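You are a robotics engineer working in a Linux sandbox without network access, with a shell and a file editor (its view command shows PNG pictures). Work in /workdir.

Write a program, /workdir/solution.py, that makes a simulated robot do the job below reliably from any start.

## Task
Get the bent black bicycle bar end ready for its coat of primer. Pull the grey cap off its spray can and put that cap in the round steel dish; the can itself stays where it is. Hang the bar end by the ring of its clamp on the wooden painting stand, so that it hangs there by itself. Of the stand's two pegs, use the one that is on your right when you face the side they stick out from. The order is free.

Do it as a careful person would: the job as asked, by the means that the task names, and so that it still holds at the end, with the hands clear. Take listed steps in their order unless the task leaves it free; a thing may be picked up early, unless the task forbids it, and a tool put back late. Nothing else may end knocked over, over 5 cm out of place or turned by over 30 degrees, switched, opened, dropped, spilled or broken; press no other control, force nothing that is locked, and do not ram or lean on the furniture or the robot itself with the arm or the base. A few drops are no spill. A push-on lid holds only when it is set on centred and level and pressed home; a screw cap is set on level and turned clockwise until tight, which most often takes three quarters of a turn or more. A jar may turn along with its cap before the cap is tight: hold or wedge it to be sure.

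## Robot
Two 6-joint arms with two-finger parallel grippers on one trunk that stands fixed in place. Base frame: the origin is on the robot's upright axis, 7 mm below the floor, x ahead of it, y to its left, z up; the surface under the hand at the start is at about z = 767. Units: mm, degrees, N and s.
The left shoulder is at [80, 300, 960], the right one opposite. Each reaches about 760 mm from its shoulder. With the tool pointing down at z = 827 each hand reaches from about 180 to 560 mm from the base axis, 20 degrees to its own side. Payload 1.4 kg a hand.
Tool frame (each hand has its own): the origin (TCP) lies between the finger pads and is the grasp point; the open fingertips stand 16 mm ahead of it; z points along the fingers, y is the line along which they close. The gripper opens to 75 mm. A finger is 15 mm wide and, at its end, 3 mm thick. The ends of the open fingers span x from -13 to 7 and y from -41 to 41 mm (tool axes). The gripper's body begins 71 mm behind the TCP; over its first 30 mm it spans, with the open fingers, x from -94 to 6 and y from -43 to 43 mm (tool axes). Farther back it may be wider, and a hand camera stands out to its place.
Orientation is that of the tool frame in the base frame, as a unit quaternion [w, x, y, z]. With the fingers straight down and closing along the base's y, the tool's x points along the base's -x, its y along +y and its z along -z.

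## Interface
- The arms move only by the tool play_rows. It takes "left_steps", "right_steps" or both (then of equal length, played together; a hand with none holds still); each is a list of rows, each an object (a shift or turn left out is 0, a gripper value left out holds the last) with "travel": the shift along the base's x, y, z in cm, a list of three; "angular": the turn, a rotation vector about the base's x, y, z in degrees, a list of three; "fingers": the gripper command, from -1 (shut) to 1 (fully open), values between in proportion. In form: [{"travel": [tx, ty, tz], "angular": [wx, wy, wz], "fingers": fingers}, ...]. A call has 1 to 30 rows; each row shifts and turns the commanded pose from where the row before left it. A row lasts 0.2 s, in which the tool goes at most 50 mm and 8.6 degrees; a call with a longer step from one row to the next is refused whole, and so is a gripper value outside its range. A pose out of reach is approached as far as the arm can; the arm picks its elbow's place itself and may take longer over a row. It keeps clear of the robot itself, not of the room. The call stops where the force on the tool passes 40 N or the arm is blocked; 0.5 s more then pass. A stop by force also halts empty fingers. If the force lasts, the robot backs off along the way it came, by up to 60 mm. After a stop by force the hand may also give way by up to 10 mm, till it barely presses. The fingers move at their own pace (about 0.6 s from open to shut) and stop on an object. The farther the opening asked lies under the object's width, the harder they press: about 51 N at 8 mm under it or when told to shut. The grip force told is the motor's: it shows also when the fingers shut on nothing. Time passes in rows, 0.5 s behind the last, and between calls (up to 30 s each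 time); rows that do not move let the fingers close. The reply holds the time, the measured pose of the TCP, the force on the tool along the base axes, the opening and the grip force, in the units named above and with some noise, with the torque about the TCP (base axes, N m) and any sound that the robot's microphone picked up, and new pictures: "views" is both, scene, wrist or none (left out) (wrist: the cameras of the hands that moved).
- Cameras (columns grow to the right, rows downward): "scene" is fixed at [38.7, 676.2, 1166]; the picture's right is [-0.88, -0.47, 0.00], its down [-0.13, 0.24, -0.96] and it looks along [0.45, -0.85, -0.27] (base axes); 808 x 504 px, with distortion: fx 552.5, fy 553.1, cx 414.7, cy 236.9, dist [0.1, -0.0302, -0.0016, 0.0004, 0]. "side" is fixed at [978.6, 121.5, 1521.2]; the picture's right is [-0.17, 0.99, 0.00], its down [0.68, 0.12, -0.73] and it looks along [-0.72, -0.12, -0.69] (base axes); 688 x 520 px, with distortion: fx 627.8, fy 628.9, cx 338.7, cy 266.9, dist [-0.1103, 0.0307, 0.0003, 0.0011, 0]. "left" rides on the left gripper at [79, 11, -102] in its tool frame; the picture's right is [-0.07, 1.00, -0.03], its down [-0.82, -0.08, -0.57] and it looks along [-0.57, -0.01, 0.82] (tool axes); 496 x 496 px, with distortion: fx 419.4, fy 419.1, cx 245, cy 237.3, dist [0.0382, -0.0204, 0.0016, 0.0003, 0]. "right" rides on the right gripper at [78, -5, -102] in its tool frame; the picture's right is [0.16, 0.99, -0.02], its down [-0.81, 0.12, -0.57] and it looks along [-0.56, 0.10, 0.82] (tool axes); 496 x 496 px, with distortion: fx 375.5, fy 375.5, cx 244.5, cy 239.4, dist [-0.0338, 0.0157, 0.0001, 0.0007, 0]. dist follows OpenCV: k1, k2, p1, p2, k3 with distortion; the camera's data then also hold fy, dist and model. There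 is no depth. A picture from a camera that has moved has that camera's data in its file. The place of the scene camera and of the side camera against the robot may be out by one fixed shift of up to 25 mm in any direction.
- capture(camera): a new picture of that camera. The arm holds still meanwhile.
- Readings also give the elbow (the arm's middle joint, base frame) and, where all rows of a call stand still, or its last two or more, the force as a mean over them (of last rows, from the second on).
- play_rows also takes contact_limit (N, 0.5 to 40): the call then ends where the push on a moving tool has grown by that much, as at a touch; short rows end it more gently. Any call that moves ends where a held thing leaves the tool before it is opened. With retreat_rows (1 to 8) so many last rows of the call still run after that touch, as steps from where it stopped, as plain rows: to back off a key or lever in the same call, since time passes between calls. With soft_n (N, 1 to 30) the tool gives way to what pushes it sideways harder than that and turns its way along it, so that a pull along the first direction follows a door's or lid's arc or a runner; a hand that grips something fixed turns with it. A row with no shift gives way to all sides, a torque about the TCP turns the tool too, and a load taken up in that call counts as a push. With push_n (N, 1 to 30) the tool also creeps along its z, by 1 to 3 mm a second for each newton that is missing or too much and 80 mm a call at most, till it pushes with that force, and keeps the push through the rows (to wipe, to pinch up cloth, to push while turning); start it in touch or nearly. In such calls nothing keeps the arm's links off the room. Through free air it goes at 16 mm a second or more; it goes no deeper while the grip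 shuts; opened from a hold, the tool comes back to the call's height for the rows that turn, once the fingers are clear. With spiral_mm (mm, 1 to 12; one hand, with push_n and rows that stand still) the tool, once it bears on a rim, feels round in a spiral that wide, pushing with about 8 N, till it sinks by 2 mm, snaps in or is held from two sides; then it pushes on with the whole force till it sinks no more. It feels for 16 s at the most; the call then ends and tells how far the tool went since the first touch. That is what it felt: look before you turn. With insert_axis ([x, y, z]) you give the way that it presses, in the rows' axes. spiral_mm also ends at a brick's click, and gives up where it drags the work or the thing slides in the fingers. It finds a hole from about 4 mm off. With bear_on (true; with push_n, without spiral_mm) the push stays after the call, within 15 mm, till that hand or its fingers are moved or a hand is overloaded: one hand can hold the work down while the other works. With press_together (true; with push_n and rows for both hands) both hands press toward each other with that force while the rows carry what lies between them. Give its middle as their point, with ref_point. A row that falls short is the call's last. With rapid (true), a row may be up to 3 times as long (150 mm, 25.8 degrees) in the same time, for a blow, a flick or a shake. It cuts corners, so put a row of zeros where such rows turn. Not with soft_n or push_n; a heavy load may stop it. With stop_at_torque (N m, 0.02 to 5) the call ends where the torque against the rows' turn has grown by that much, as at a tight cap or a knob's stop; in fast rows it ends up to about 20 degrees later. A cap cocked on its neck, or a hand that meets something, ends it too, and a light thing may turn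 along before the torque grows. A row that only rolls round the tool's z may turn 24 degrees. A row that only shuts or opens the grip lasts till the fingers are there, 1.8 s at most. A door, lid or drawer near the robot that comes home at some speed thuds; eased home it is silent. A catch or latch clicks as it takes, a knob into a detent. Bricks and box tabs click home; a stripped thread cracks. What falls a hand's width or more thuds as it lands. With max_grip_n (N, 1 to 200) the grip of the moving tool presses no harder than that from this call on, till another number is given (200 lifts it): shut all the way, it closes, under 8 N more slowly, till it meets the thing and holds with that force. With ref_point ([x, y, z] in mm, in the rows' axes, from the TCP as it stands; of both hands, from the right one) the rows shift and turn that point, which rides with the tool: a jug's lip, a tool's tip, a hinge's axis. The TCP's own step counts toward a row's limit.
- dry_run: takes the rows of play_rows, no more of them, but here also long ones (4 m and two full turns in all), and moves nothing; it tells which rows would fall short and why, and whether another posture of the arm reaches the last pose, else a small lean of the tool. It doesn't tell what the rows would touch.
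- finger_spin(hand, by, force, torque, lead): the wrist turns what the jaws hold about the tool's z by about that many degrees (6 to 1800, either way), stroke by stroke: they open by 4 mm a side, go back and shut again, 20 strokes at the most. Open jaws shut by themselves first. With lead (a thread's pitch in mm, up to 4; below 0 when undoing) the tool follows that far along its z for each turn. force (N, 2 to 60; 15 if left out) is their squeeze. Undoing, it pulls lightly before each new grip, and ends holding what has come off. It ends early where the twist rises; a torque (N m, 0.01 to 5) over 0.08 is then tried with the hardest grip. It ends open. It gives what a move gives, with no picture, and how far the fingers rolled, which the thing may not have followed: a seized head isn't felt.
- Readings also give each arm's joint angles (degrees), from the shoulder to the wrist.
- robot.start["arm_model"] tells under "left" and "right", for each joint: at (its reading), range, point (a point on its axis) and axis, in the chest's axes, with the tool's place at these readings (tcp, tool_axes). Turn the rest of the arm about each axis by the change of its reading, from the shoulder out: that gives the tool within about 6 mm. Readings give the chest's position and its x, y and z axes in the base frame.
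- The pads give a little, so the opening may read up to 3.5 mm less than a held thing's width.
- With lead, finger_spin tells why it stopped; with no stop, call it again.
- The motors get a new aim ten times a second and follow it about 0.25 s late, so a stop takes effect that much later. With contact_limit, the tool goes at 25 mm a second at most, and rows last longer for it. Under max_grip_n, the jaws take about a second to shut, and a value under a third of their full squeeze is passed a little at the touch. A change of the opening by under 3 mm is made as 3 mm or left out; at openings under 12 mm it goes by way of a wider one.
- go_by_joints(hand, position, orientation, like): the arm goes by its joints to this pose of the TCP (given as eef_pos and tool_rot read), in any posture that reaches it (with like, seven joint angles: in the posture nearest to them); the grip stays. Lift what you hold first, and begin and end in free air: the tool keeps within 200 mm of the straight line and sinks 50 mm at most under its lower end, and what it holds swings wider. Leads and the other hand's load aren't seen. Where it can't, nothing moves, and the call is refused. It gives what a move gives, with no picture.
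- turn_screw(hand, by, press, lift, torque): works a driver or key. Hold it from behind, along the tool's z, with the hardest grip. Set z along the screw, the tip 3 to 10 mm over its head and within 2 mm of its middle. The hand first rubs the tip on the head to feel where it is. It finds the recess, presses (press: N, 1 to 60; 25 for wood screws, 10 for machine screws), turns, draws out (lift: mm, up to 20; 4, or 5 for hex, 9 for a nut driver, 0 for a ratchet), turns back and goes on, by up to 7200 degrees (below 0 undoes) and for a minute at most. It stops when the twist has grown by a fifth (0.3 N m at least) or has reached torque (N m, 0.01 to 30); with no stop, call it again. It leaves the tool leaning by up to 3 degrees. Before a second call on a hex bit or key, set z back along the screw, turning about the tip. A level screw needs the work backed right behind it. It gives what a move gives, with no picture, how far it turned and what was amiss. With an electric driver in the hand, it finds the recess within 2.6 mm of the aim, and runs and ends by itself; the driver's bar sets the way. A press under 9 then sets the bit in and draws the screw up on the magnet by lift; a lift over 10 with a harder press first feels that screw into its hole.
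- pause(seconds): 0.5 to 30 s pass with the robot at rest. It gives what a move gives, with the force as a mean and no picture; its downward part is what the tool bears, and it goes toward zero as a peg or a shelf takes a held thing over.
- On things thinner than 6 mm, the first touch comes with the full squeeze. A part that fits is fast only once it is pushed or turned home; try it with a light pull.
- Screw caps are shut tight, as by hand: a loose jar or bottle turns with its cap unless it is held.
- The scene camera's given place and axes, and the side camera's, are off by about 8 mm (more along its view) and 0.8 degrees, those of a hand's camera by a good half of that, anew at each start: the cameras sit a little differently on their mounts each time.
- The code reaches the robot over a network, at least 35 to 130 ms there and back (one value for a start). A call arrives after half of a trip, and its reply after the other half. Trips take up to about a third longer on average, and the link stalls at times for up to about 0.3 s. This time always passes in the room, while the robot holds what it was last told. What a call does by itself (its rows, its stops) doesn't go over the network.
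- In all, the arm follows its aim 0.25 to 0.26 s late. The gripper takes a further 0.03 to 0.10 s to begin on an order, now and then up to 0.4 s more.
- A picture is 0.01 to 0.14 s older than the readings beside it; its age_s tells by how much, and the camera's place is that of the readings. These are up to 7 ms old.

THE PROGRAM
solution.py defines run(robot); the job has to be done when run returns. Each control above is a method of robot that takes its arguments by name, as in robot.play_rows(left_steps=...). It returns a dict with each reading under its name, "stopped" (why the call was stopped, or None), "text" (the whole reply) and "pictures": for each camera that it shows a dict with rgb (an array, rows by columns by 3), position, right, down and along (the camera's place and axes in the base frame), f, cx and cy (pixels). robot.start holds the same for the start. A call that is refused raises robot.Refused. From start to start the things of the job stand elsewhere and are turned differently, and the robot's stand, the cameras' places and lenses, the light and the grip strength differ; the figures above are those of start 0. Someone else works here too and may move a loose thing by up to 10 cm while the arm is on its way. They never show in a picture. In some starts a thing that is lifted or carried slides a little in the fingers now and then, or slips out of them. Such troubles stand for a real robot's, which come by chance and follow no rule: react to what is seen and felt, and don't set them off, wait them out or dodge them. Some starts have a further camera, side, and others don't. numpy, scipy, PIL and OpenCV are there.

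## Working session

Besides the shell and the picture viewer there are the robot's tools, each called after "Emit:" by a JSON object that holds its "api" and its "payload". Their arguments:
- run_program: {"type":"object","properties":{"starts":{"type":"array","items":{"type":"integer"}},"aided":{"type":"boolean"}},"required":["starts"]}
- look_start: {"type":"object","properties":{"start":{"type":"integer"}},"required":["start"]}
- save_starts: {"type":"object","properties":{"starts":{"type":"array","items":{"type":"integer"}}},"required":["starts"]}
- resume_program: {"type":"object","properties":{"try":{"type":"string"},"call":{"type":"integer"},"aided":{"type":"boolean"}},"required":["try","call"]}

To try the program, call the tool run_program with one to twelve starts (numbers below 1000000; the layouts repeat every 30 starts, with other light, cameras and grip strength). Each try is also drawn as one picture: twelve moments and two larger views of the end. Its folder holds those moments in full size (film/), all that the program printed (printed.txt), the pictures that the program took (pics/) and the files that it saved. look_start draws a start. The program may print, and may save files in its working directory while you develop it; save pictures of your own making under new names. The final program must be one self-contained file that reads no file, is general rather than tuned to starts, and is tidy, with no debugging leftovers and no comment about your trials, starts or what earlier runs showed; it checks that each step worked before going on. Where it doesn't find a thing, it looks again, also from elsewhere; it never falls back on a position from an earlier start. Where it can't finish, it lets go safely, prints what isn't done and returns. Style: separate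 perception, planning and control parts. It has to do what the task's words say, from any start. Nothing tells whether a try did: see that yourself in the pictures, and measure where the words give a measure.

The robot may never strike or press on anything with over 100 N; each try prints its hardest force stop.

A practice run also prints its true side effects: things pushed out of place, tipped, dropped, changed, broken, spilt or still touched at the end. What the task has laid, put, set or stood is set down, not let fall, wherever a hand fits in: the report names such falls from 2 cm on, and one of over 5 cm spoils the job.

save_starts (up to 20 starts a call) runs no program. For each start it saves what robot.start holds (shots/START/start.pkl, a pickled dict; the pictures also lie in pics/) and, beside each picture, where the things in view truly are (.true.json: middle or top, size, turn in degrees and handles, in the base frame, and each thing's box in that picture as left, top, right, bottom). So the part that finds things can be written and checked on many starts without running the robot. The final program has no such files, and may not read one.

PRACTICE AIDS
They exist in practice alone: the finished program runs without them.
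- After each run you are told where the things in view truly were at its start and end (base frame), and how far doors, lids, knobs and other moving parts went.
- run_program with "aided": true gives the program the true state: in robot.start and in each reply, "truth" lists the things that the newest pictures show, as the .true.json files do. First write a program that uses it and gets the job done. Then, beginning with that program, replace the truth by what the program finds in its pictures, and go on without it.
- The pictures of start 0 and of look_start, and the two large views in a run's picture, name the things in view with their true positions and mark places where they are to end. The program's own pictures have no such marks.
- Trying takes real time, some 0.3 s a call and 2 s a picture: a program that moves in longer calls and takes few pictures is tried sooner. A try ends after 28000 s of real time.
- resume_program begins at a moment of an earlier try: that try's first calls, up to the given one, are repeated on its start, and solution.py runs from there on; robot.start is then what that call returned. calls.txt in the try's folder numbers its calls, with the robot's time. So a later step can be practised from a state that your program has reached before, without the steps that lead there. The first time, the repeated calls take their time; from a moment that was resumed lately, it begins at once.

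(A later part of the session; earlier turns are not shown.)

Emit:
{"api": "run_program", "payload": {"starts": [136,139,140,141,142,143], "aided": true}}

```text
start 136: the program ran to its end; ended at 621 s after 212 calls; force stops 0; side effects: none; picture: runs/019_start136/film.png
truly, at the start (base frame, mm): grey primer spray can middle [413.0, 15.0, 847.0], turned -27.0 degrees; grey primer can cap middle [413.0, 15.0, 938.0], turned -27.0 degrees; steel parts dish middle [344.0, -147.0, 782.0], turned -124.0 degrees; right bar end middle [477.0, 224.0, 774.0], turned -176.0 degrees; right dowel top [634.0, -48.0, 1020.0], turned -152.0 degrees; gloss blue spray can middle [529.0, 368.0, 847.0], turned -83.0 degrees; gloss blue can cap middle [529.0, 368.0, 938.0], turned -83.0 degrees; polishing mop middle [518.0, -308.0, 783.0], turned -81.0 degrees; bar of polishing compound middle [427.0, -461.0, 772.0], turned -89.0 degrees; hex key middle [321.0, -457.0, 762.0], turned 92.0 degrees; pinch bolt middle [569.0, 202.0, 780.0], turned -176.0 degrees; gloss red spray can middle [546.0, 492.0, 847.0], turned -53.0 degrees; gloss red can cap middle [546.0, 492.0, 938.0], turned -53.0 degrees; sanding block middle [496.0, -629.0, 775.0], turned -29.0 degrees; blue rag middle [739.0, 263.0, 760.0], its own corners [[654.0, 327.0, 760.0], [675.0, 179.0, 760.0], [823.0, 200.0, 760.0], [802.0, 347.0, 760.0]], 100% lying open; painting stand middle [696.0, -16.0, 905.0], turned -152.0 degrees
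truly, at the end (base frame, mm): grey primer spray can middle [413.0, 16.0, 847.0], turned -27.0 degrees; grey primer can cap middle [349.0, -143.0, 797.0], turned -29.0 degrees; steel parts dish middle [344.0, -147.0, 782.0], turned -124.0 degrees; right bar end middle [617.0, -19.0, 941.0], turned 106.0 degrees; right dowel top [634.0, -48.0, 1020.0], turned -152.0 degrees; gloss blue can cap middle [529.0, 368.0, 938.0], turned -83.0 degrees; hex key middle [321.0, -457.0, 762.0], turned 92.0 degrees; gloss red can cap middle [546.0, 492.0, 938.0], turned -53.0 degrees; gloss blue spray can middle [529.0, 368.0, 847.0], turned -83.0 degrees; bar of polishing compound middle [427.0, -461.0, 772.0], turned -89.0 degrees; gloss red spray can middle [546.0, 492.0, 847.0], turned -53.0 degrees; polishing mop middle [518.0, -308.0, 783.0], turned -81.0 degrees; grey primer spray nozzle middle [413.0, 16.0, 945.0], slid to -0.0 (shut 0.0, open 3.0); sanding block middle [496.0, -629.0, 775.0], turned -29.0 degrees
truly, parts that move: grey primer spray nozzle slides from 0 (shut) to 3 (open) mm: -0 at the start, -0 to -0 on the way, -0 at the end; table vice screw turns from -634 (shut) to 2336 (open) degrees: 0 at the start, 0 to 0 on the way, 0 at the end; table vice jaw slides from -7 (shut) to 26 (open) mm: 0 at the start, 0 to 0 on the way, 0 at the end
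Setback in hanging the bar end on the right peg: the left hand lost what it held.
Setback in hanging the bar end on the right peg: the bar end has moved.
The job is done.

start 139: the program ran to its end; ended at 663 s after 201 calls; force stops 0; side effects: none; picture: runs/019_start139/film.png
truly, at the start (base frame, mm): grey primer spray can middle [452.0, 205.0, 849.0], turned -63.0 degrees; grey primer can cap middle [452.0, 205.0, 940.0], turned -63.0 degrees; steel parts dish middle [368.0, 60.0, 784.0], turned -62.0 degrees; right bar end middle [231.0, 484.0, 776.0], turned -145.0 degrees; right dowel top [537.0, 352.0, 1022.0], turned -118.0 degrees; hex key middle [549.0, -211.0, 764.0], turned -44.0 degrees; pinch bolt middle [321.0, 512.0, 782.0], turned -145.0 degrees; bar of polishing compound middle [617.0, -119.0, 774.0], turned -45.0 degrees; painting stand middle [571.0, 414.0, 906.0], turned -118.0 degrees; gloss blue spray can middle [200.0, 623.0, 849.0], turned -32.0 degrees; gloss blue can cap middle [200.0, 623.0, 940.0], turned -32.0 degrees; sanding block middle [752.0, -176.0, 776.0], turned -94.0 degrees; blue rag middle [422.0, 663.0, 762.0], its own corners [[316.0, 661.0, 762.0], [423.0, 557.0, 762.0], [527.0, 664.0, 762.0], [422.0, 768.0, 762.0]], 100% lying open; polishing mop middle [686.0, 137.0, 785.0], turned -48.0 degrees
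truly, at the end (base frame, mm): grey primer spray can middle [452.0, 206.0, 849.0], turned -64.0 degrees; grey primer can cap middle [239.0, 398.0, 793.0], turned 118.0 degrees; steel parts dish middle [368.0, 60.0, 784.0], turned -62.0 degrees; right bar end middle [464.0, 374.0, 786.0], turned -149.0 degrees; right dowel top [537.0, 352.0, 1022.0], turned -118.0 degrees; grey primer spray nozzle middle [452.0, 206.0, 947.0], slid to -0.0 (shut 0.0, open 3.0); gloss blue can cap middle [200.0, 623.0, 940.0], turned -32.0 degrees; gloss blue spray can middle [200.0, 623.0, 849.0], turned -32.0 degrees; pinch bolt middle [527.0, 443.0, 800.0], turned -149.0 degrees; painting stand middle [571.0, 414.0, 906.0], turned -118.0 degrees; gloss red can cap middle [122.0, 727.0, 940.0], turned -20.0 degrees; blue rag middle [422.0, 663.0, 762.0], its own corners [[316.0, 661.0, 762.0], [423.0, 557.0, 762.0], [527.0, 664.0, 762.0], [422.0, 768.0, 762.0]], 100% lying open; hex key middle [549.0, -211.0, 764.0], turned -44.0 degrees; gloss red spray can middle [122.0, 727.0, 849.0], turned -20.0 degrees
truly, parts that move: table vice screw turns from -634 (shut) to 2336 (open) degrees: 0 at the start, 0 to 0 on the way, 0 at the end; grey primer spray nozzle slides from 0 (shut) to 3 (open) mm: -0 at the start, -0 to -0 on the way, -0 at the end; table vice jaw slides from -7 (shut) to 26 (open) mm: 0 at the start, 0 to 0 on the way, 0 at the end; drill table slides from 0 (shut) to 200 (open) mm: -0 at the start, -0 to -0 on the way, -0 at the end
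Setback in putting the grey cap in the dish: the left hand lost what it held.
Setback in putting the grey cap in the dish: the cap does not show where it was.
Setback in putting the grey cap in the dish: the cap does not show where it was.
Setback in putting the grey cap in the dish: the cap does not show where it was.
Setback in putting the grey cap in the dish: the cap does not show where it was.
Setback in putting the grey cap in the dish: the cap lies out of reach.
Setback in hanging the bar end on the right peg: the left hand lost what it held.
Setback in hanging the bar end on the right peg: no grip on the bar end lets it reach the peg.
Setback in hanging the bar end on the right peg: no grip on the bar end lets it reach the peg.
Setback in hanging the bar end on the right peg: no grip on the bar end lets it reach the peg.
Setback in hanging the bar end on the right peg: no grip on the bar end lets it reach the peg.
Setback in hanging the bar end on the right peg: no grip on the bar end lets it reach the peg.
Not done: putting the grey cap in the dish; hanging the bar end on the right peg.

start 140: the program ran to its end; ended at 408 s after 143 calls; force stops 0; side effects: none; picture: runs/019_start140/film.png
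truly, at the start (base frame, mm): grey primer spray can middle [463.0, -134.0, 842.0], turned -68.0 degrees; grey primer can cap middle [463.0, -134.0, 933.0], turned -68.0 degrees; steel parts dish middle [601.0, -170.0, 775.0], turned -151.0 degrees; right bar end middle [402.0, 194.0, 769.0], turned -148.0 degrees; right dowel top [710.0, 59.0, 1015.0], turned -125.0 degrees; pinch bolt middle [494.0, 218.0, 775.0], turned -148.0 degrees; gloss blue spray can middle [374.0, 358.0, 842.0], turned -50.0 degrees; gloss blue can cap middle [374.0, 358.0, 933.0], turned -50.0 degrees; blue rag middle [618.0, 379.0, 755.0], its own corners [[512.0, 381.0, 755.0], [616.0, 274.0, 755.0], [723.0, 378.0, 755.0], [620.0, 484.0, 755.0]], 100% lying open; gloss red spray can middle [319.0, 442.0, 842.0], turned -52.0 degrees; gloss red can cap middle [319.0, 442.0, 933.0], turned -52.0 degrees; painting stand middle [749.0, 117.0, 899.0], turned -125.0 degrees; hex key middle [692.0, -446.0, 757.0], turned -62.0 degrees; bar of polishing compound middle [785.0, -387.0, 767.0], turned -49.0 degrees
truly, at the end (base frame, mm): grey primer spray can middle [463.0, -133.0, 842.0], turned -67.0 degrees; grey primer can cap middle [606.0, -170.0, 791.0], turned -62.0 degrees; steel parts dish middle [601.0, -170.0, 775.0], turned -151.0 degrees; right bar end middle [694.0, 73.0, 935.0], turned 122.0 degrees; right dowel top [710.0, 59.0, 1015.0], turned -125.0 degrees; gloss red can cap middle [319.0, 442.0, 933.0], turned -52.0 degrees; gloss blue can cap middle [374.0, 358.0, 933.0], turned -50.0 degrees; gloss red spray can middle [319.0, 442.0, 842.0], turned -52.0 degrees; gloss blue spray can middle [374.0, 358.0, 842.0], turned -50.0 degrees; grey primer spray nozzle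 middle [463.0, -133.0, 940.0], slid to -0.0 (shut 0.0, open 3.0)
truly, parts that move: grey primer spray nozzle slides from 0 (shut) to 3 (open) mm: -0 at the start, -0 to -0 on the way, -0 at the end
Setback in putting the grey cap in the dish: the dish is out of reach.
Setback in hanging the bar end on the right peg: the left hand lost what it held.
The job is done.

start 141: the program ran to its end; ended at 693 s after 249 calls; force stops 0; side effects: primer can/cap was dropped, not set down; right bar end was dropped, not set down; picture: runs/019_start141/film.png
truly, at the start (base frame, mm): grey primer spray can middle [436.0, -75.0, 845.0], turned -175.0 degrees; grey primer can cap middle [436.0, -75.0, 937.0], turned -175.0 degrees; steel parts dish middle [369.0, -339.0, 778.0], turned -67.0 degrees; right bar end middle [505.0, 185.0, 772.0], turned 178.0 degrees; right dowel top [618.0, -120.0, 1018.0], turned -164.0 degrees; polishing mop middle [507.0, -310.0, 781.0], turned -118.0 degrees; gloss blue spray can middle [602.0, 325.0, 845.0], turned -135.0 degrees; gloss blue can cap middle [602.0, 325.0, 937.0], turned -135.0 degrees; bar of polishing compound middle [349.0, -517.0, 770.0], turned -100.0 degrees; gloss red spray can middle [611.0, 438.0, 845.0], turned -98.0 degrees; hex key middle [261.0, -461.0, 760.0], turned -81.0 degrees; gloss red can cap middle [611.0, 438.0, 937.0], turned -98.0 degrees; pinch bolt middle [594.0, 154.0, 778.0], turned 178.0 degrees; painting stand middle [685.0, -101.0, 903.0], turned -164.0 degrees; blue rag middle [775.0, 173.0, 759.0], its own corners [[700.0, 249.0, 759.0], [699.0, 100.0, 759.0], [848.0, 99.0, 759.0], [850.0, 246.0, 759.0]], 100% lying open; table vice screw middle [769.0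, -501.0, 949.0], turned to 0.0 degrees (shut -634.0, open 2336.0)
truly, at the end (base frame, mm): grey primer spray can middle [436.0, -75.0, 845.0], turned -175.0 degrees; grey primer can cap middle [352.0, -175.0, 780.0], turned 163.0 degrees; steel parts dish middle [369.0, -339.0, 778.0], turned -67.0 degrees; right bar end middle [618.0, -117.0, 937.0], turned 85.0 degrees; right dowel top [618.0, -120.0, 1018.0], turned -164.0 degrees; hex key middle [261.0, -461.0, 760.0], turned -81.0 degrees; bar of polishing compound middle [349.0, -517.0, 770.0], turned -100.0 degrees; gloss blue can cap middle [602.0, 325.0, 937.0], turned -135.0 degrees; grey primer spray nozzle middle [436.0, -75.0, 943.0], slid to -0.0 (shut 0.0, open 3.0); gloss red can cap middle [611.0, 438.0, 937.0], turned -98.0 degrees; polishing mop middle [507.0, -310.0, 781.0], turned -118.0 degrees; gloss blue spray can middle [602.0, 325.0, 845.0], turned -135.0 degrees; gloss red spray can middle [611.0, 438.0, 845.0], turned -98.0 degrees; pinch bolt middle [623.0, -147.0, 1026.0], turned 86.0 degrees; sanding block middle [337.0, -681.0, 773.0], turned -110.0 degrees
truly, parts that move: table vice screw turns from -634 (shut) to 2336 (open) degrees: 0 at the start, 0 to 0 on the way, 0 at the end; grey primer spray nozzle slides from 0 (shut) to 3 (open) mm: -0 at the start, -0 to -0 on the way, -0 at the end; drill table slides from 0 (shut) to 200 (open) mm: -0 at the start, -0 to -0 on the way, -0 at the end
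Setback in putting the grey cap in the dish: the right hand lost what it held.
Setback in putting the grey cap in the dish: the cap does not show where it was.
Setback in putting the grey cap in the dish: the cap lies out of reach.
Setback in putting the grey cap in the dish: the fingers missed the cap.
Setback in putting the grey cap in the dish: the fingers missed the cap.
Setback in putting the grey cap in the dish: the fingers missed the cap.
Setback in hanging the bar end on the right peg: the right hand lost what it held.
Not done: putting the grey cap in the dish.

start 142: the program ran to its end; ended at 641 s after 202 calls; force stops 0; side effects: primer can/cap was dropped, not set down; grey primer can cap was let fall 20 cm into its place; picture: runs/019_start142/film.png
truly, at the start (base frame, mm): grey primer spray can middle [449.0, 67.0, 849.0], turned 64.0 degrees; grey primer can cap middle [449.0, 67.0, 940.0], turned 64.0 degrees; steel parts dish middle [416.0, -224.0, 783.0], turned -91.0 degrees; right bar end middle [566.0, 220.0, 775.0], turned 179.0 degrees; right dowel top [716.0, -86.0, 1021.0], turned -165.0 degrees; hex key middle [393.0, -438.0, 764.0], turned 37.0 degrees; bar of polishing compound middle [472.0, -461.0, 774.0], turned -97.0 degrees; gloss blue spray can middle [658.0, 356.0, 849.0], turned -58.0 degrees; gloss blue can cap middle [658.0, 356.0, 940.0], turned -58.0 degrees; polishing mop middle [643.0, -348.0, 784.0], turned -36.0 degrees; pinch bolt middle [655.0, 190.0, 782.0], turned 179.0 degrees; gloss red spray can middle [662.0, 480.0, 849.0], turned -137.0 degrees; gloss red can cap middle [662.0, 480.0, 940.0], turned -137.0 degrees; sanding block middle [411.0, -655.0, 776.0], turned -130.0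 degrees; painting stand middle [784.0, -68.0, 906.0], turned -165.0 degrees
truly, at the end (base frame, mm): grey primer spray can middle [451.0, 68.0, 849.0], turned 65.0 degrees; grey primer can cap middle [437.0, -46.0, 784.0], turned 41.0 degrees; steel parts dish middle [416.0, -224.0, 783.0], turned -91.0 degrees; right bar end middle [601.0, -16.0, 776.0], turned 36.0 degrees; right dowel top [716.0, -86.0, 1021.0], turned -165.0 degrees; hex key middle [393.0, -438.0, 764.0], turned 37.0 degrees; bar of polishing compound middle [472.0, -461.0, 774.0], turned -97.0 degrees; grey primer spray nozzle middle [451.0, 68.0, 946.0], slid to -0.0 (shut 0.0, open 3.0); gloss blue can cap middle [658.0, 356.0, 940.0], turned -58.0 degrees; gloss red can cap middle [662.0, 480.0, 940.0], turned -137.0 degrees; sanding block middle [411.0, -655.0, 776.0], turned -130.0 degrees; gloss blue spray can middle [658.0, 356.0, 849.0], turned -58.0 degrees
truly, parts that move: grey primer spray nozzle slides from 0 (shut) to 3 (open) mm: -0 at the start, -0 to -0 on the way, -0 at the end
Setback in putting the grey cap in the dish: the right hand lost what it held.
Setback in putting the grey cap in the dish: the cap does not show where it was.
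Setback in putting the grey cap in the dish: the cap does not show where it was.
Setback in putting the grey cap in the dish: the cap lies out of reach.
Setback in putting the grey cap in the dish: the fingers missed the cap.
Setback in putting the grey cap in the dish: the fingers missed the cap.
Setback in hanging the bar end on the right peg: the left hand lost what it held.
Setback in hanging the bar end on the right peg: no grip on the bar end lets it reach the peg.
Setback in hanging the bar end on the right peg: no grip on the bar end lets it reach the peg.
Setback in hanging the bar end on the right peg: no grip on the bar end lets it reach the peg.
Setback in hanging the bar end on the right peg: no grip on the bar end lets it reach the peg.
Setback in hanging the bar end on the right peg: no grip on the bar end lets it reach the peg.
Not done: putting the grey cap in the dish; hanging the bar end on the right peg.

start 143: the program ran to its end; ended at 622 s after 214 calls; force stops 0; side effects: none; picture: runs/019_start143/film.png
truly, at the start (base frame, mm): grey primer spray can middle [492.0, 43.0, 853.0], turned -40.0 degrees; grey primer can cap middle [492.0, 43.0, 945.0], turned -40.0 degrees; steel parts dish middle [369.0, -210.0, 787.0], turned -47.0 degrees; right bar end middle [494.0, 216.0, 780.0], turned 178.0 degrees; right dowel top [641.0, -111.0, 1026.0], turned -160.0 degrees; gloss blue spray can middle [576.0, 353.0, 853.0], turned -129.0 degrees; gloss blue can cap middle [576.0, 353.0, 945.0], turned -129.0 degrees; bar of polishing compound middle [421.0, -504.0, 778.0], turned -91.0 degrees; gloss red spray can middle [568.0, 466.0, 853.0], turned -58.0 degrees; pinch bolt middle [583.0, 185.0, 787.0],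 turned 178.0 degrees; polishing mop middle [609.0, -350.0, 789.0], turned -102.0 degrees; gloss red can cap middle [568.0, 466.0, 945.0], turned -58.0 degrees; hex key middle [341.0, -555.0, 768.0], turned -147.0 degrees; painting stand middle [707.0, -87.0, 911.0], turned -160.0 degrees; blue rag middle [767.0, 218.0, 767.0], its own corners [[686.0, 286.0, 767.0], [699.0, 137.0, 767.0], [848.0, 150.0, 767.0], [835.0, 298.0, 767.0]], 100% lying open
truly, at the end (base frame, mm): grey primer spray can middle [494.0, 42.0, 853.0], turned -40.0 degrees; grey primer can cap middle [366.0, -40.0, 789.0], turned -67.0 degrees; steel parts dish middle [369.0, -210.0, 787.0], turned -47.0 degrees; right bar end middle [490.0, 127.0, 780.0], turned 155.0 degrees; right dowel top [641.0, -111.0, 1026.0], turned -160.0 degrees; gloss blue can cap middle [576.0, 353.0, 945.0], turned -129.0 degrees; gloss red can cap middle [568.0, 466.0, 945.0], turned -58.0 degrees; bar of polishing compound middle [421.0, -504.0, 778.0], turned -91.0 degrees; hex key middle [341.0, -555.0, 768.0], turned -147.0 degrees; gloss blue spray can middle [576.0, 353.0, 853.0], turned -129.0 degrees; gloss red spray can middle [568.0, 466.0, 853.0], turned -58.0 degrees; sanding block middle [351.0, -645.0, 781.0], turned -147.0 degrees; grey primer spray nozzle middle [494.0, 42.0, 951.0], slid to -0.0 (shut 0.0, open 3.0); polishing mop middle [609.0, -350.0, 789.0], turned -102.0 degrees
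truly, parts that move: table vice screw turns from -634 (shut) to 2336 (open) degrees: 0 at the start, 0 to 0 on the way, 0 at the end; grey primer spray nozzle slides from 0 (shut) to 3 (open) mm: -0 at the start, -0 to -0 on the way, -0 at the end
Setback in putting the grey cap in the dish: the fingers missed the cap.
Setback in putting the grey cap in the dish: the fingers missed the cap.
Setback in putting the grey cap in the dish: the fingers missed the cap.
Setback in putting the grey cap in the dish: the fingers missed the cap.
Setback in putting the grey cap in the dish: the fingers missed the cap.
Setback in putting the grey cap in the dish: the fingers missed the cap.
Setback in hanging the bar end on the right peg: the left hand lost what it held.
Setback in hanging the bar end on the right peg: no grip on the bar end lets it reach the peg.
Setback in hanging the bar end on the right peg: no grip on the bar end lets it reach the peg.
Setback in hanging the bar end on the right peg: no grip on the bar end lets it reach the peg.
Setback in hanging the bar end on the right peg: no grip on the bar end lets it reach the peg.
Setback in hanging the bar end on the right peg: no grip on the bar end lets it reach the peg.
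Not done: putting the grey cap in the dish; hanging the bar end on the right peg.
```

```bash
cd /workdir/dev && python3 sm.py 019 | cut -c1-260
```

```text
136 | hold l | #56 pop@11.0 | bar l x48 [0 0] | #99 thud, thud 
   #100 SETBACK the left hand lost what it held 
   #107 see l bar end False 0.09/0.83 [693.7 111.6 1022.3] d [0. 0. 0.] tilt 66.8 v30 
   #109 see l bar end False 0.13/0.82 [693.7 111.6 1022.3] d [0. 0. 0.] tilt 66.8 v31 
   #112 see r bar end False 0.13/1.00 [693.7 111.6 1022.3] d [0. 0. 0.] tilt 66.8 v32 
   #114 see r bar end False 0.16/1.00 [693.7 111.6 1022.3] d [0. 0. 0.] tilt 66.8 v33 
   #117 see l bar end False 0.12/0.07 [693.7 111.6 1022.3] d [0. 0. 0.] tilt 66.8 v34 
   #119 see l bar end True 0.72/0.48 [728.7 10.4 781.4] d [10.9 -77. -188. ] tilt 7.3 v35 | bar l x141 [16 13] via [425 195] 
   #123 see l bar end True 0.68/0.72 [712.6 3.4 795. ] d [-15.5 -6.6 11.6] tilt 8.0 v36 
   #123 SETBACK the bar end has moved | bar l x140 [16 13] via [425 195] | move l [-6.4 2. -21.6] 
   #146 load 0.73/0.66 [3.3 0.1 5.2] [0.2 2.9 -0.2] z6.0 v42 
   #154 see l bar end True 0.56/0.94 [495.6 156.8 777.7] d [9.9 7. -24. ] tilt 11.2 v43 | bar l x48 [0 0] | H 0 0 8 34 | R2[-7 -43   0] | R2[0 -20   1] | R2[-1 -2  0] | R1[2 35  0] | END #212 110
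139 | hold r | #76 pop@9.5 | #84 thud 
   #85 SETBACK the left hand lost what it held 
   #88 see r cap False 0.21/0.86 [416.3 140.2 980.8] d [0. 0. 0.] tilt 0.5 v26 
   #90 see r cap False 0.17/0.82 [416.3 140.2 980.8] d [0. 0. 0.] tilt 0.5 v27 
   #93 see l cap False 0.23/1.00 [416.3 140.2 980.8] d [0. 0. 0.] tilt 0.5 v28 
   #95 see l cap True 0.59/0.71 [464. 199.4 929.6] d [47.7 59.2 -51.1] tilt 3.0 v29 
   #102 see l cap False 0.13/0.72 [464. 199.4 929.6] d [0. 0. 0.] tilt 3.0 v31 
   #102 SETBACK the cap does not show where it was 
   #104 see r cap False 0.16/0.83 [464. 199.4 929.6] d [0. 0. 0.] tilt 3.0 v32 
   #106 see r cap True 0.85/0.53 [576.4 229.9 792.3] d [112.3 30.5 -137.4] tilt 89.5 v33 
   #112 see l cap False 0.12/0.56 [576.4 229.9 792.3] d [0. 0. 0.] tilt 89.5 v35 
   #112 SETBACK the cap does not show where it was 
   #114 see r cap True 0.59/0.63 [467.7 200.6 938.9] d [-108.6 -29.3 146.6] tilt 3.7 v36 
   #120 see l cap False 0.13/0.84 [467.7 200.6 938.9] d [0. 0. 0.] tilt 3.7 v38 
   #120 SETBACK the cap does not show where it was 
   #122 see r cap False 0.15/0.89 [467.7 200.6 938.9] d [0. 0. 0.] tilt 3.7 v39 
   #124 see r cap False 0.25/0.94 [467.7 200.6 938.9] d [0. 0. 0.] tilt 3.7 v40 
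   #127 see l cap False 0.12/0.93 [467.7 200.6 938.9] d [0. 0. 0.] tilt 3.7 v41 
   #135 see l cap False 0.12/0.78 [455.5 193.4 927.7] d [0. 0. 0.] tilt 6.5 v44 
   #135 SETBACK the cap does not show where it was 
   #137 see r cap True 0.64/0.40 [447.7 196.1 782. ] d [-7.8 2.6 -145.7] tilt 0.6 v45 
   #139 SETBACK the cap lies out of reach | bar l x48 [-16 -12] | H 30 20 8 34 | #164 thud 
   #165 SETBACK the left hand lost what it held 
   #172 see l bar end False 0.15/0.77 [468.4 388.5 1026.1] d [0. 0. 0.] tilt 60.1 v54 
   #174 see l bar end False 0.10/0.82 [468.4 388.5 1026.1] d [0. 0. 0.] tilt 60.1 v55 
   #178 see r bar end False 0.15/1.00 [468.4 388.5 1026.1] d [0. 0. 0.] tilt 60.1 v56 
   #180 see r bar end True 0.81/0.76 [524.3 449.5 787.6] d [28.8 42.6 -193.5] tilt 13.6 v57 
   #180 SETBACK no grip on the bar end lets it reach the peg 
   #185 see l bar end True 0.81/0.96 [510.3 433.1 792.1] d [-13.1 -17.9 5.3] tilt 15.4 v59 
   #185 SETBACK no grip on the bar end lets it reach the peg 
   #190 SETBACK no grip on the bar end lets it reach the peg 
   #195 SETBACK no grip on the bar end lets it reach the peg 
   #200 SETBACK no grip on the bar end lets it reach the peg | END #201 182
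140 | hold l | #57 pop@15.5 | WARN relay None 
   #64 SETBACK the dish is out of reach | bar l x138 [-16  27] | H 10 10 0 45 | R2[-2 -38   2] | R1[0 -18   0] | R1[0 -3  1] | R1[2 45 -1] 
   #131 SETBACK the left hand lost what it held | END #143 80
141 | hold l | #59 pop@14.0 | #67 thud 
   #68 SETBACK the right hand lost what it held 
   #71 see r cap True 0.80/0.52 [566.8 -24.1 788.7] d [150. 119. -181.1] tilt 89.7 v16 
   #77 see r cap False 0.09/0.92 [566.8 -24.1 788.7] d [0. 0. 0.] tilt 89.7 v18 
   #77 SETBACK the cap does not show where it was 
   #80 see r cap True 0.57/0.59 [436.9 -81.3 776.1] d [-129.9 -57.2 -12.6] tilt 2.1 v19 
   #82 SETBACK the cap lies out of reach 
   #84 see r cap True 0.78/0.63 [353.2 -174.8 776.8] d [-83.7 -93.5 0.7] tilt 1.6 v21 
   #94 SETBACK the fingers missed the cap 
   #109 SETBACK the fingers missed the cap 
   #124 SETBACK the fingers missed the cap | bar l x140 [0 14] via [485  75] | bar r x141 [16  0] | #174 thud 
   #175 SETBACK the right hand lost what it held 
   #182 see l bar end False 0.09/1.00 [588.2 59.8 957.8] d [0. 0. 0.] tilt 11.1 v44 
   #184 see l bar end False 0.07/1.00 [588.2 59.8 957.8] d [0. 0. 0.] tilt 11.1 v45 
   #187 see r bar end True 0.78/0.54 [595.2 56.3 774.2] d [6.2 1.9 -175.4] tilt 2.2 v46 | bar r x74 [0 40] | move r [-3.3 -2. -14.6] | H 80 40 0 45 | R2[-3 -43  -3] | R2[-1 -20   0] | R2[2 -1  1] | R2[-2 46 -1] 
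   #248 see l bar end True 0.74/0.91 [623.3 -144.5 1007.2] d [5.6 -22.2 -6.4] tilt 89.1 v68 | END #249 106
142 | hold l | #63 pop@18.5 | #71 thud 
   #72 SETBACK the right hand lost what it held 
   #75 see r cap False 0.18/1.00 [445.9 -8.5 985.5] d [0. 0. 0.] tilt 0.3 v16 
   #77 see r cap True 0.68/0.68 [467.3 54. 930.5] d [21.4 62.6 -55. ] tilt 17.7 v17 
   #83 see l cap False 0.17/0.75 [467.3 54. 930.5] d [0. 0. 0.] tilt 17.7 v19 
   #83 SETBACK the cap does not show where it was 
   #85 see r cap True 0.92/0.51 [497.7 143.6 792.7] d [30.4 89.6 -137.8] tilt 90.0 v20 
   #91 see l cap False 0.11/0.78 [497.7 143.6 792.7] d [0. 0. 0.] tilt 90.0 v22 
   #91 SETBACK the cap does not show where it was 
   #93 see r cap True 0.87/0.53 [490.2 104.4 792.7] d [-7.5 -39.2 -0. ] tilt 89.4 v23 
   #95 SETBACK the cap lies out of reach 
   #97 see r cap False 0.31/0.50 [490.2 104.4 792.7] d [0. 0. 0.] tilt 89.4 v25 
   #99 see r cap False 0.04/0.37 [490.2 104.4 792.7] d [0. 0. 0.] tilt 89.4 v26 
   #102 see l cap True 0.77/1.00 [438.2 -47.4 782.5] d [-52. -151.8 -10.2] tilt 1.0 v27 
   #113 SETBACK the fingers missed the cap 
   #128 SETBACK the fingers missed the cap | bar l x138 [-16  13] | move l [-3.6 1.1 -12.1] | H 20 20 8 45 | #152 thud 
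   #153 SETBACK the left hand lost what it held 
   #160 see l bar end False 0.08/0.85 [701.5 -10.6 1016.5] d [0. 0. 0.] tilt 69.7 v42 
   #162 see l bar end False 0.13/1.00 [701.5 -10.6 1016.5] d [0. 0. 0.] tilt 69.7 v43 
   #165 see r bar end False 0.13/0.96 [701.5 -10.6 1016.5] d [0. 0. 0.] tilt 69.7 v44 
   #167 see r bar end False 0.12/0.88 [701.5 -10.6 1016.5] d [0. 0. 0.] tilt 69.7 v45 
   #170 see l bar end True 0.65/0.55 [953.3 707.5 771. ] d [224.3 663.2 -178.6] tilt 1.0 v46 
   #170 SETBACK no grip on the bar end lets it reach the peg 
   #175 see l bar end False 0.17/0.87 [953.3 707.5 771. ] d [0. 0. 0.] tilt 1.0 v48 
   #178 SETBACK no grip on the bar end lets it reach the peg 
   #183 see l bar end True 0.56/1.00 [912.6 691.3 782.5] d [-59.1 20.3 -3.3] tilt 4.1 v51 
   #183 SETBACK no grip on the bar end lets it reach the peg 
   #188 see l bar end False 0.11/1.00 [912.6 691.3 782.5] d [0. 0. 0.] tilt 4.1 v53 
   #191 see l bar end True 0.57/0.58 [721. 848.6 785.6] d [-129.5 93. -0.4] tilt 7.3 v54 
   #191 SETBACK no grip on the bar end lets it reach the peg 
   #196 see l bar end False 0.14/1.00 [721. 848.6 785.6] d [0. 0. 0.] tilt 7.3 v56 
   #198 see l bar end False 0.16/1.00 [721. 848.6 785.6] d [0. 0. 0.] tilt 7.3 v57 
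   #201 SETBACK no grip on the bar end lets it reach the peg | END #202 122
143 | hold r | #64 pop@15.5 | WARN relay [365. -45. 787.3] 
   #90 SETBACK the fingers missed the cap 
   #104 SETBACK the fingers missed the cap 
   #118 SETBACK the fingers missed the cap 
   #134 SETBACK the fingers missed the cap 
   #150 SETBACK the fingers missed the cap 
   #165 SETBACK the fingers missed the cap | bar l x48 [-16  13] 
   #186 SETBACK the left hand lost what it held 
   #193 see l bar end True 0.79/1.00 [567.5 122.7 778.4] d [13.2 -56.7 -69.1] tilt 3.2 v46 
   #193 SETBACK no grip on the bar end lets it reach the peg 
   #198 SETBACK no grip on the bar end lets it reach the peg 
   #203 SETBACK no grip on the bar end lets it reach the peg 
   #208 SETBACK no grip on the bar end lets it reach the peg 
   #213 SETBACK no grip on the bar end lets it reach the peg | END #214 100
```

```bash
cd /workdir && wc -l src/*.py && ls runs | tail -20
```

```text
  105 src/a_geometry.py
  131 src/b_solids.py
  148 src/c_things.py
  209 src/d_view.py
  389 src/e_scene.py
  366 src/f_planning.py
  172 src/g_control.py
  485 src/h_job.py
   65 src/kinematics.py
 2070 total
017_start123
017_start125
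017_start126
017_start128
018_start124
018_start130
018_start131
018_start132
018_start133
018_start134
018_start135
018_start136
018_start137
018_start138
019_start136
019_start139
019_start140
019_start141
019_start142
019_start143
```

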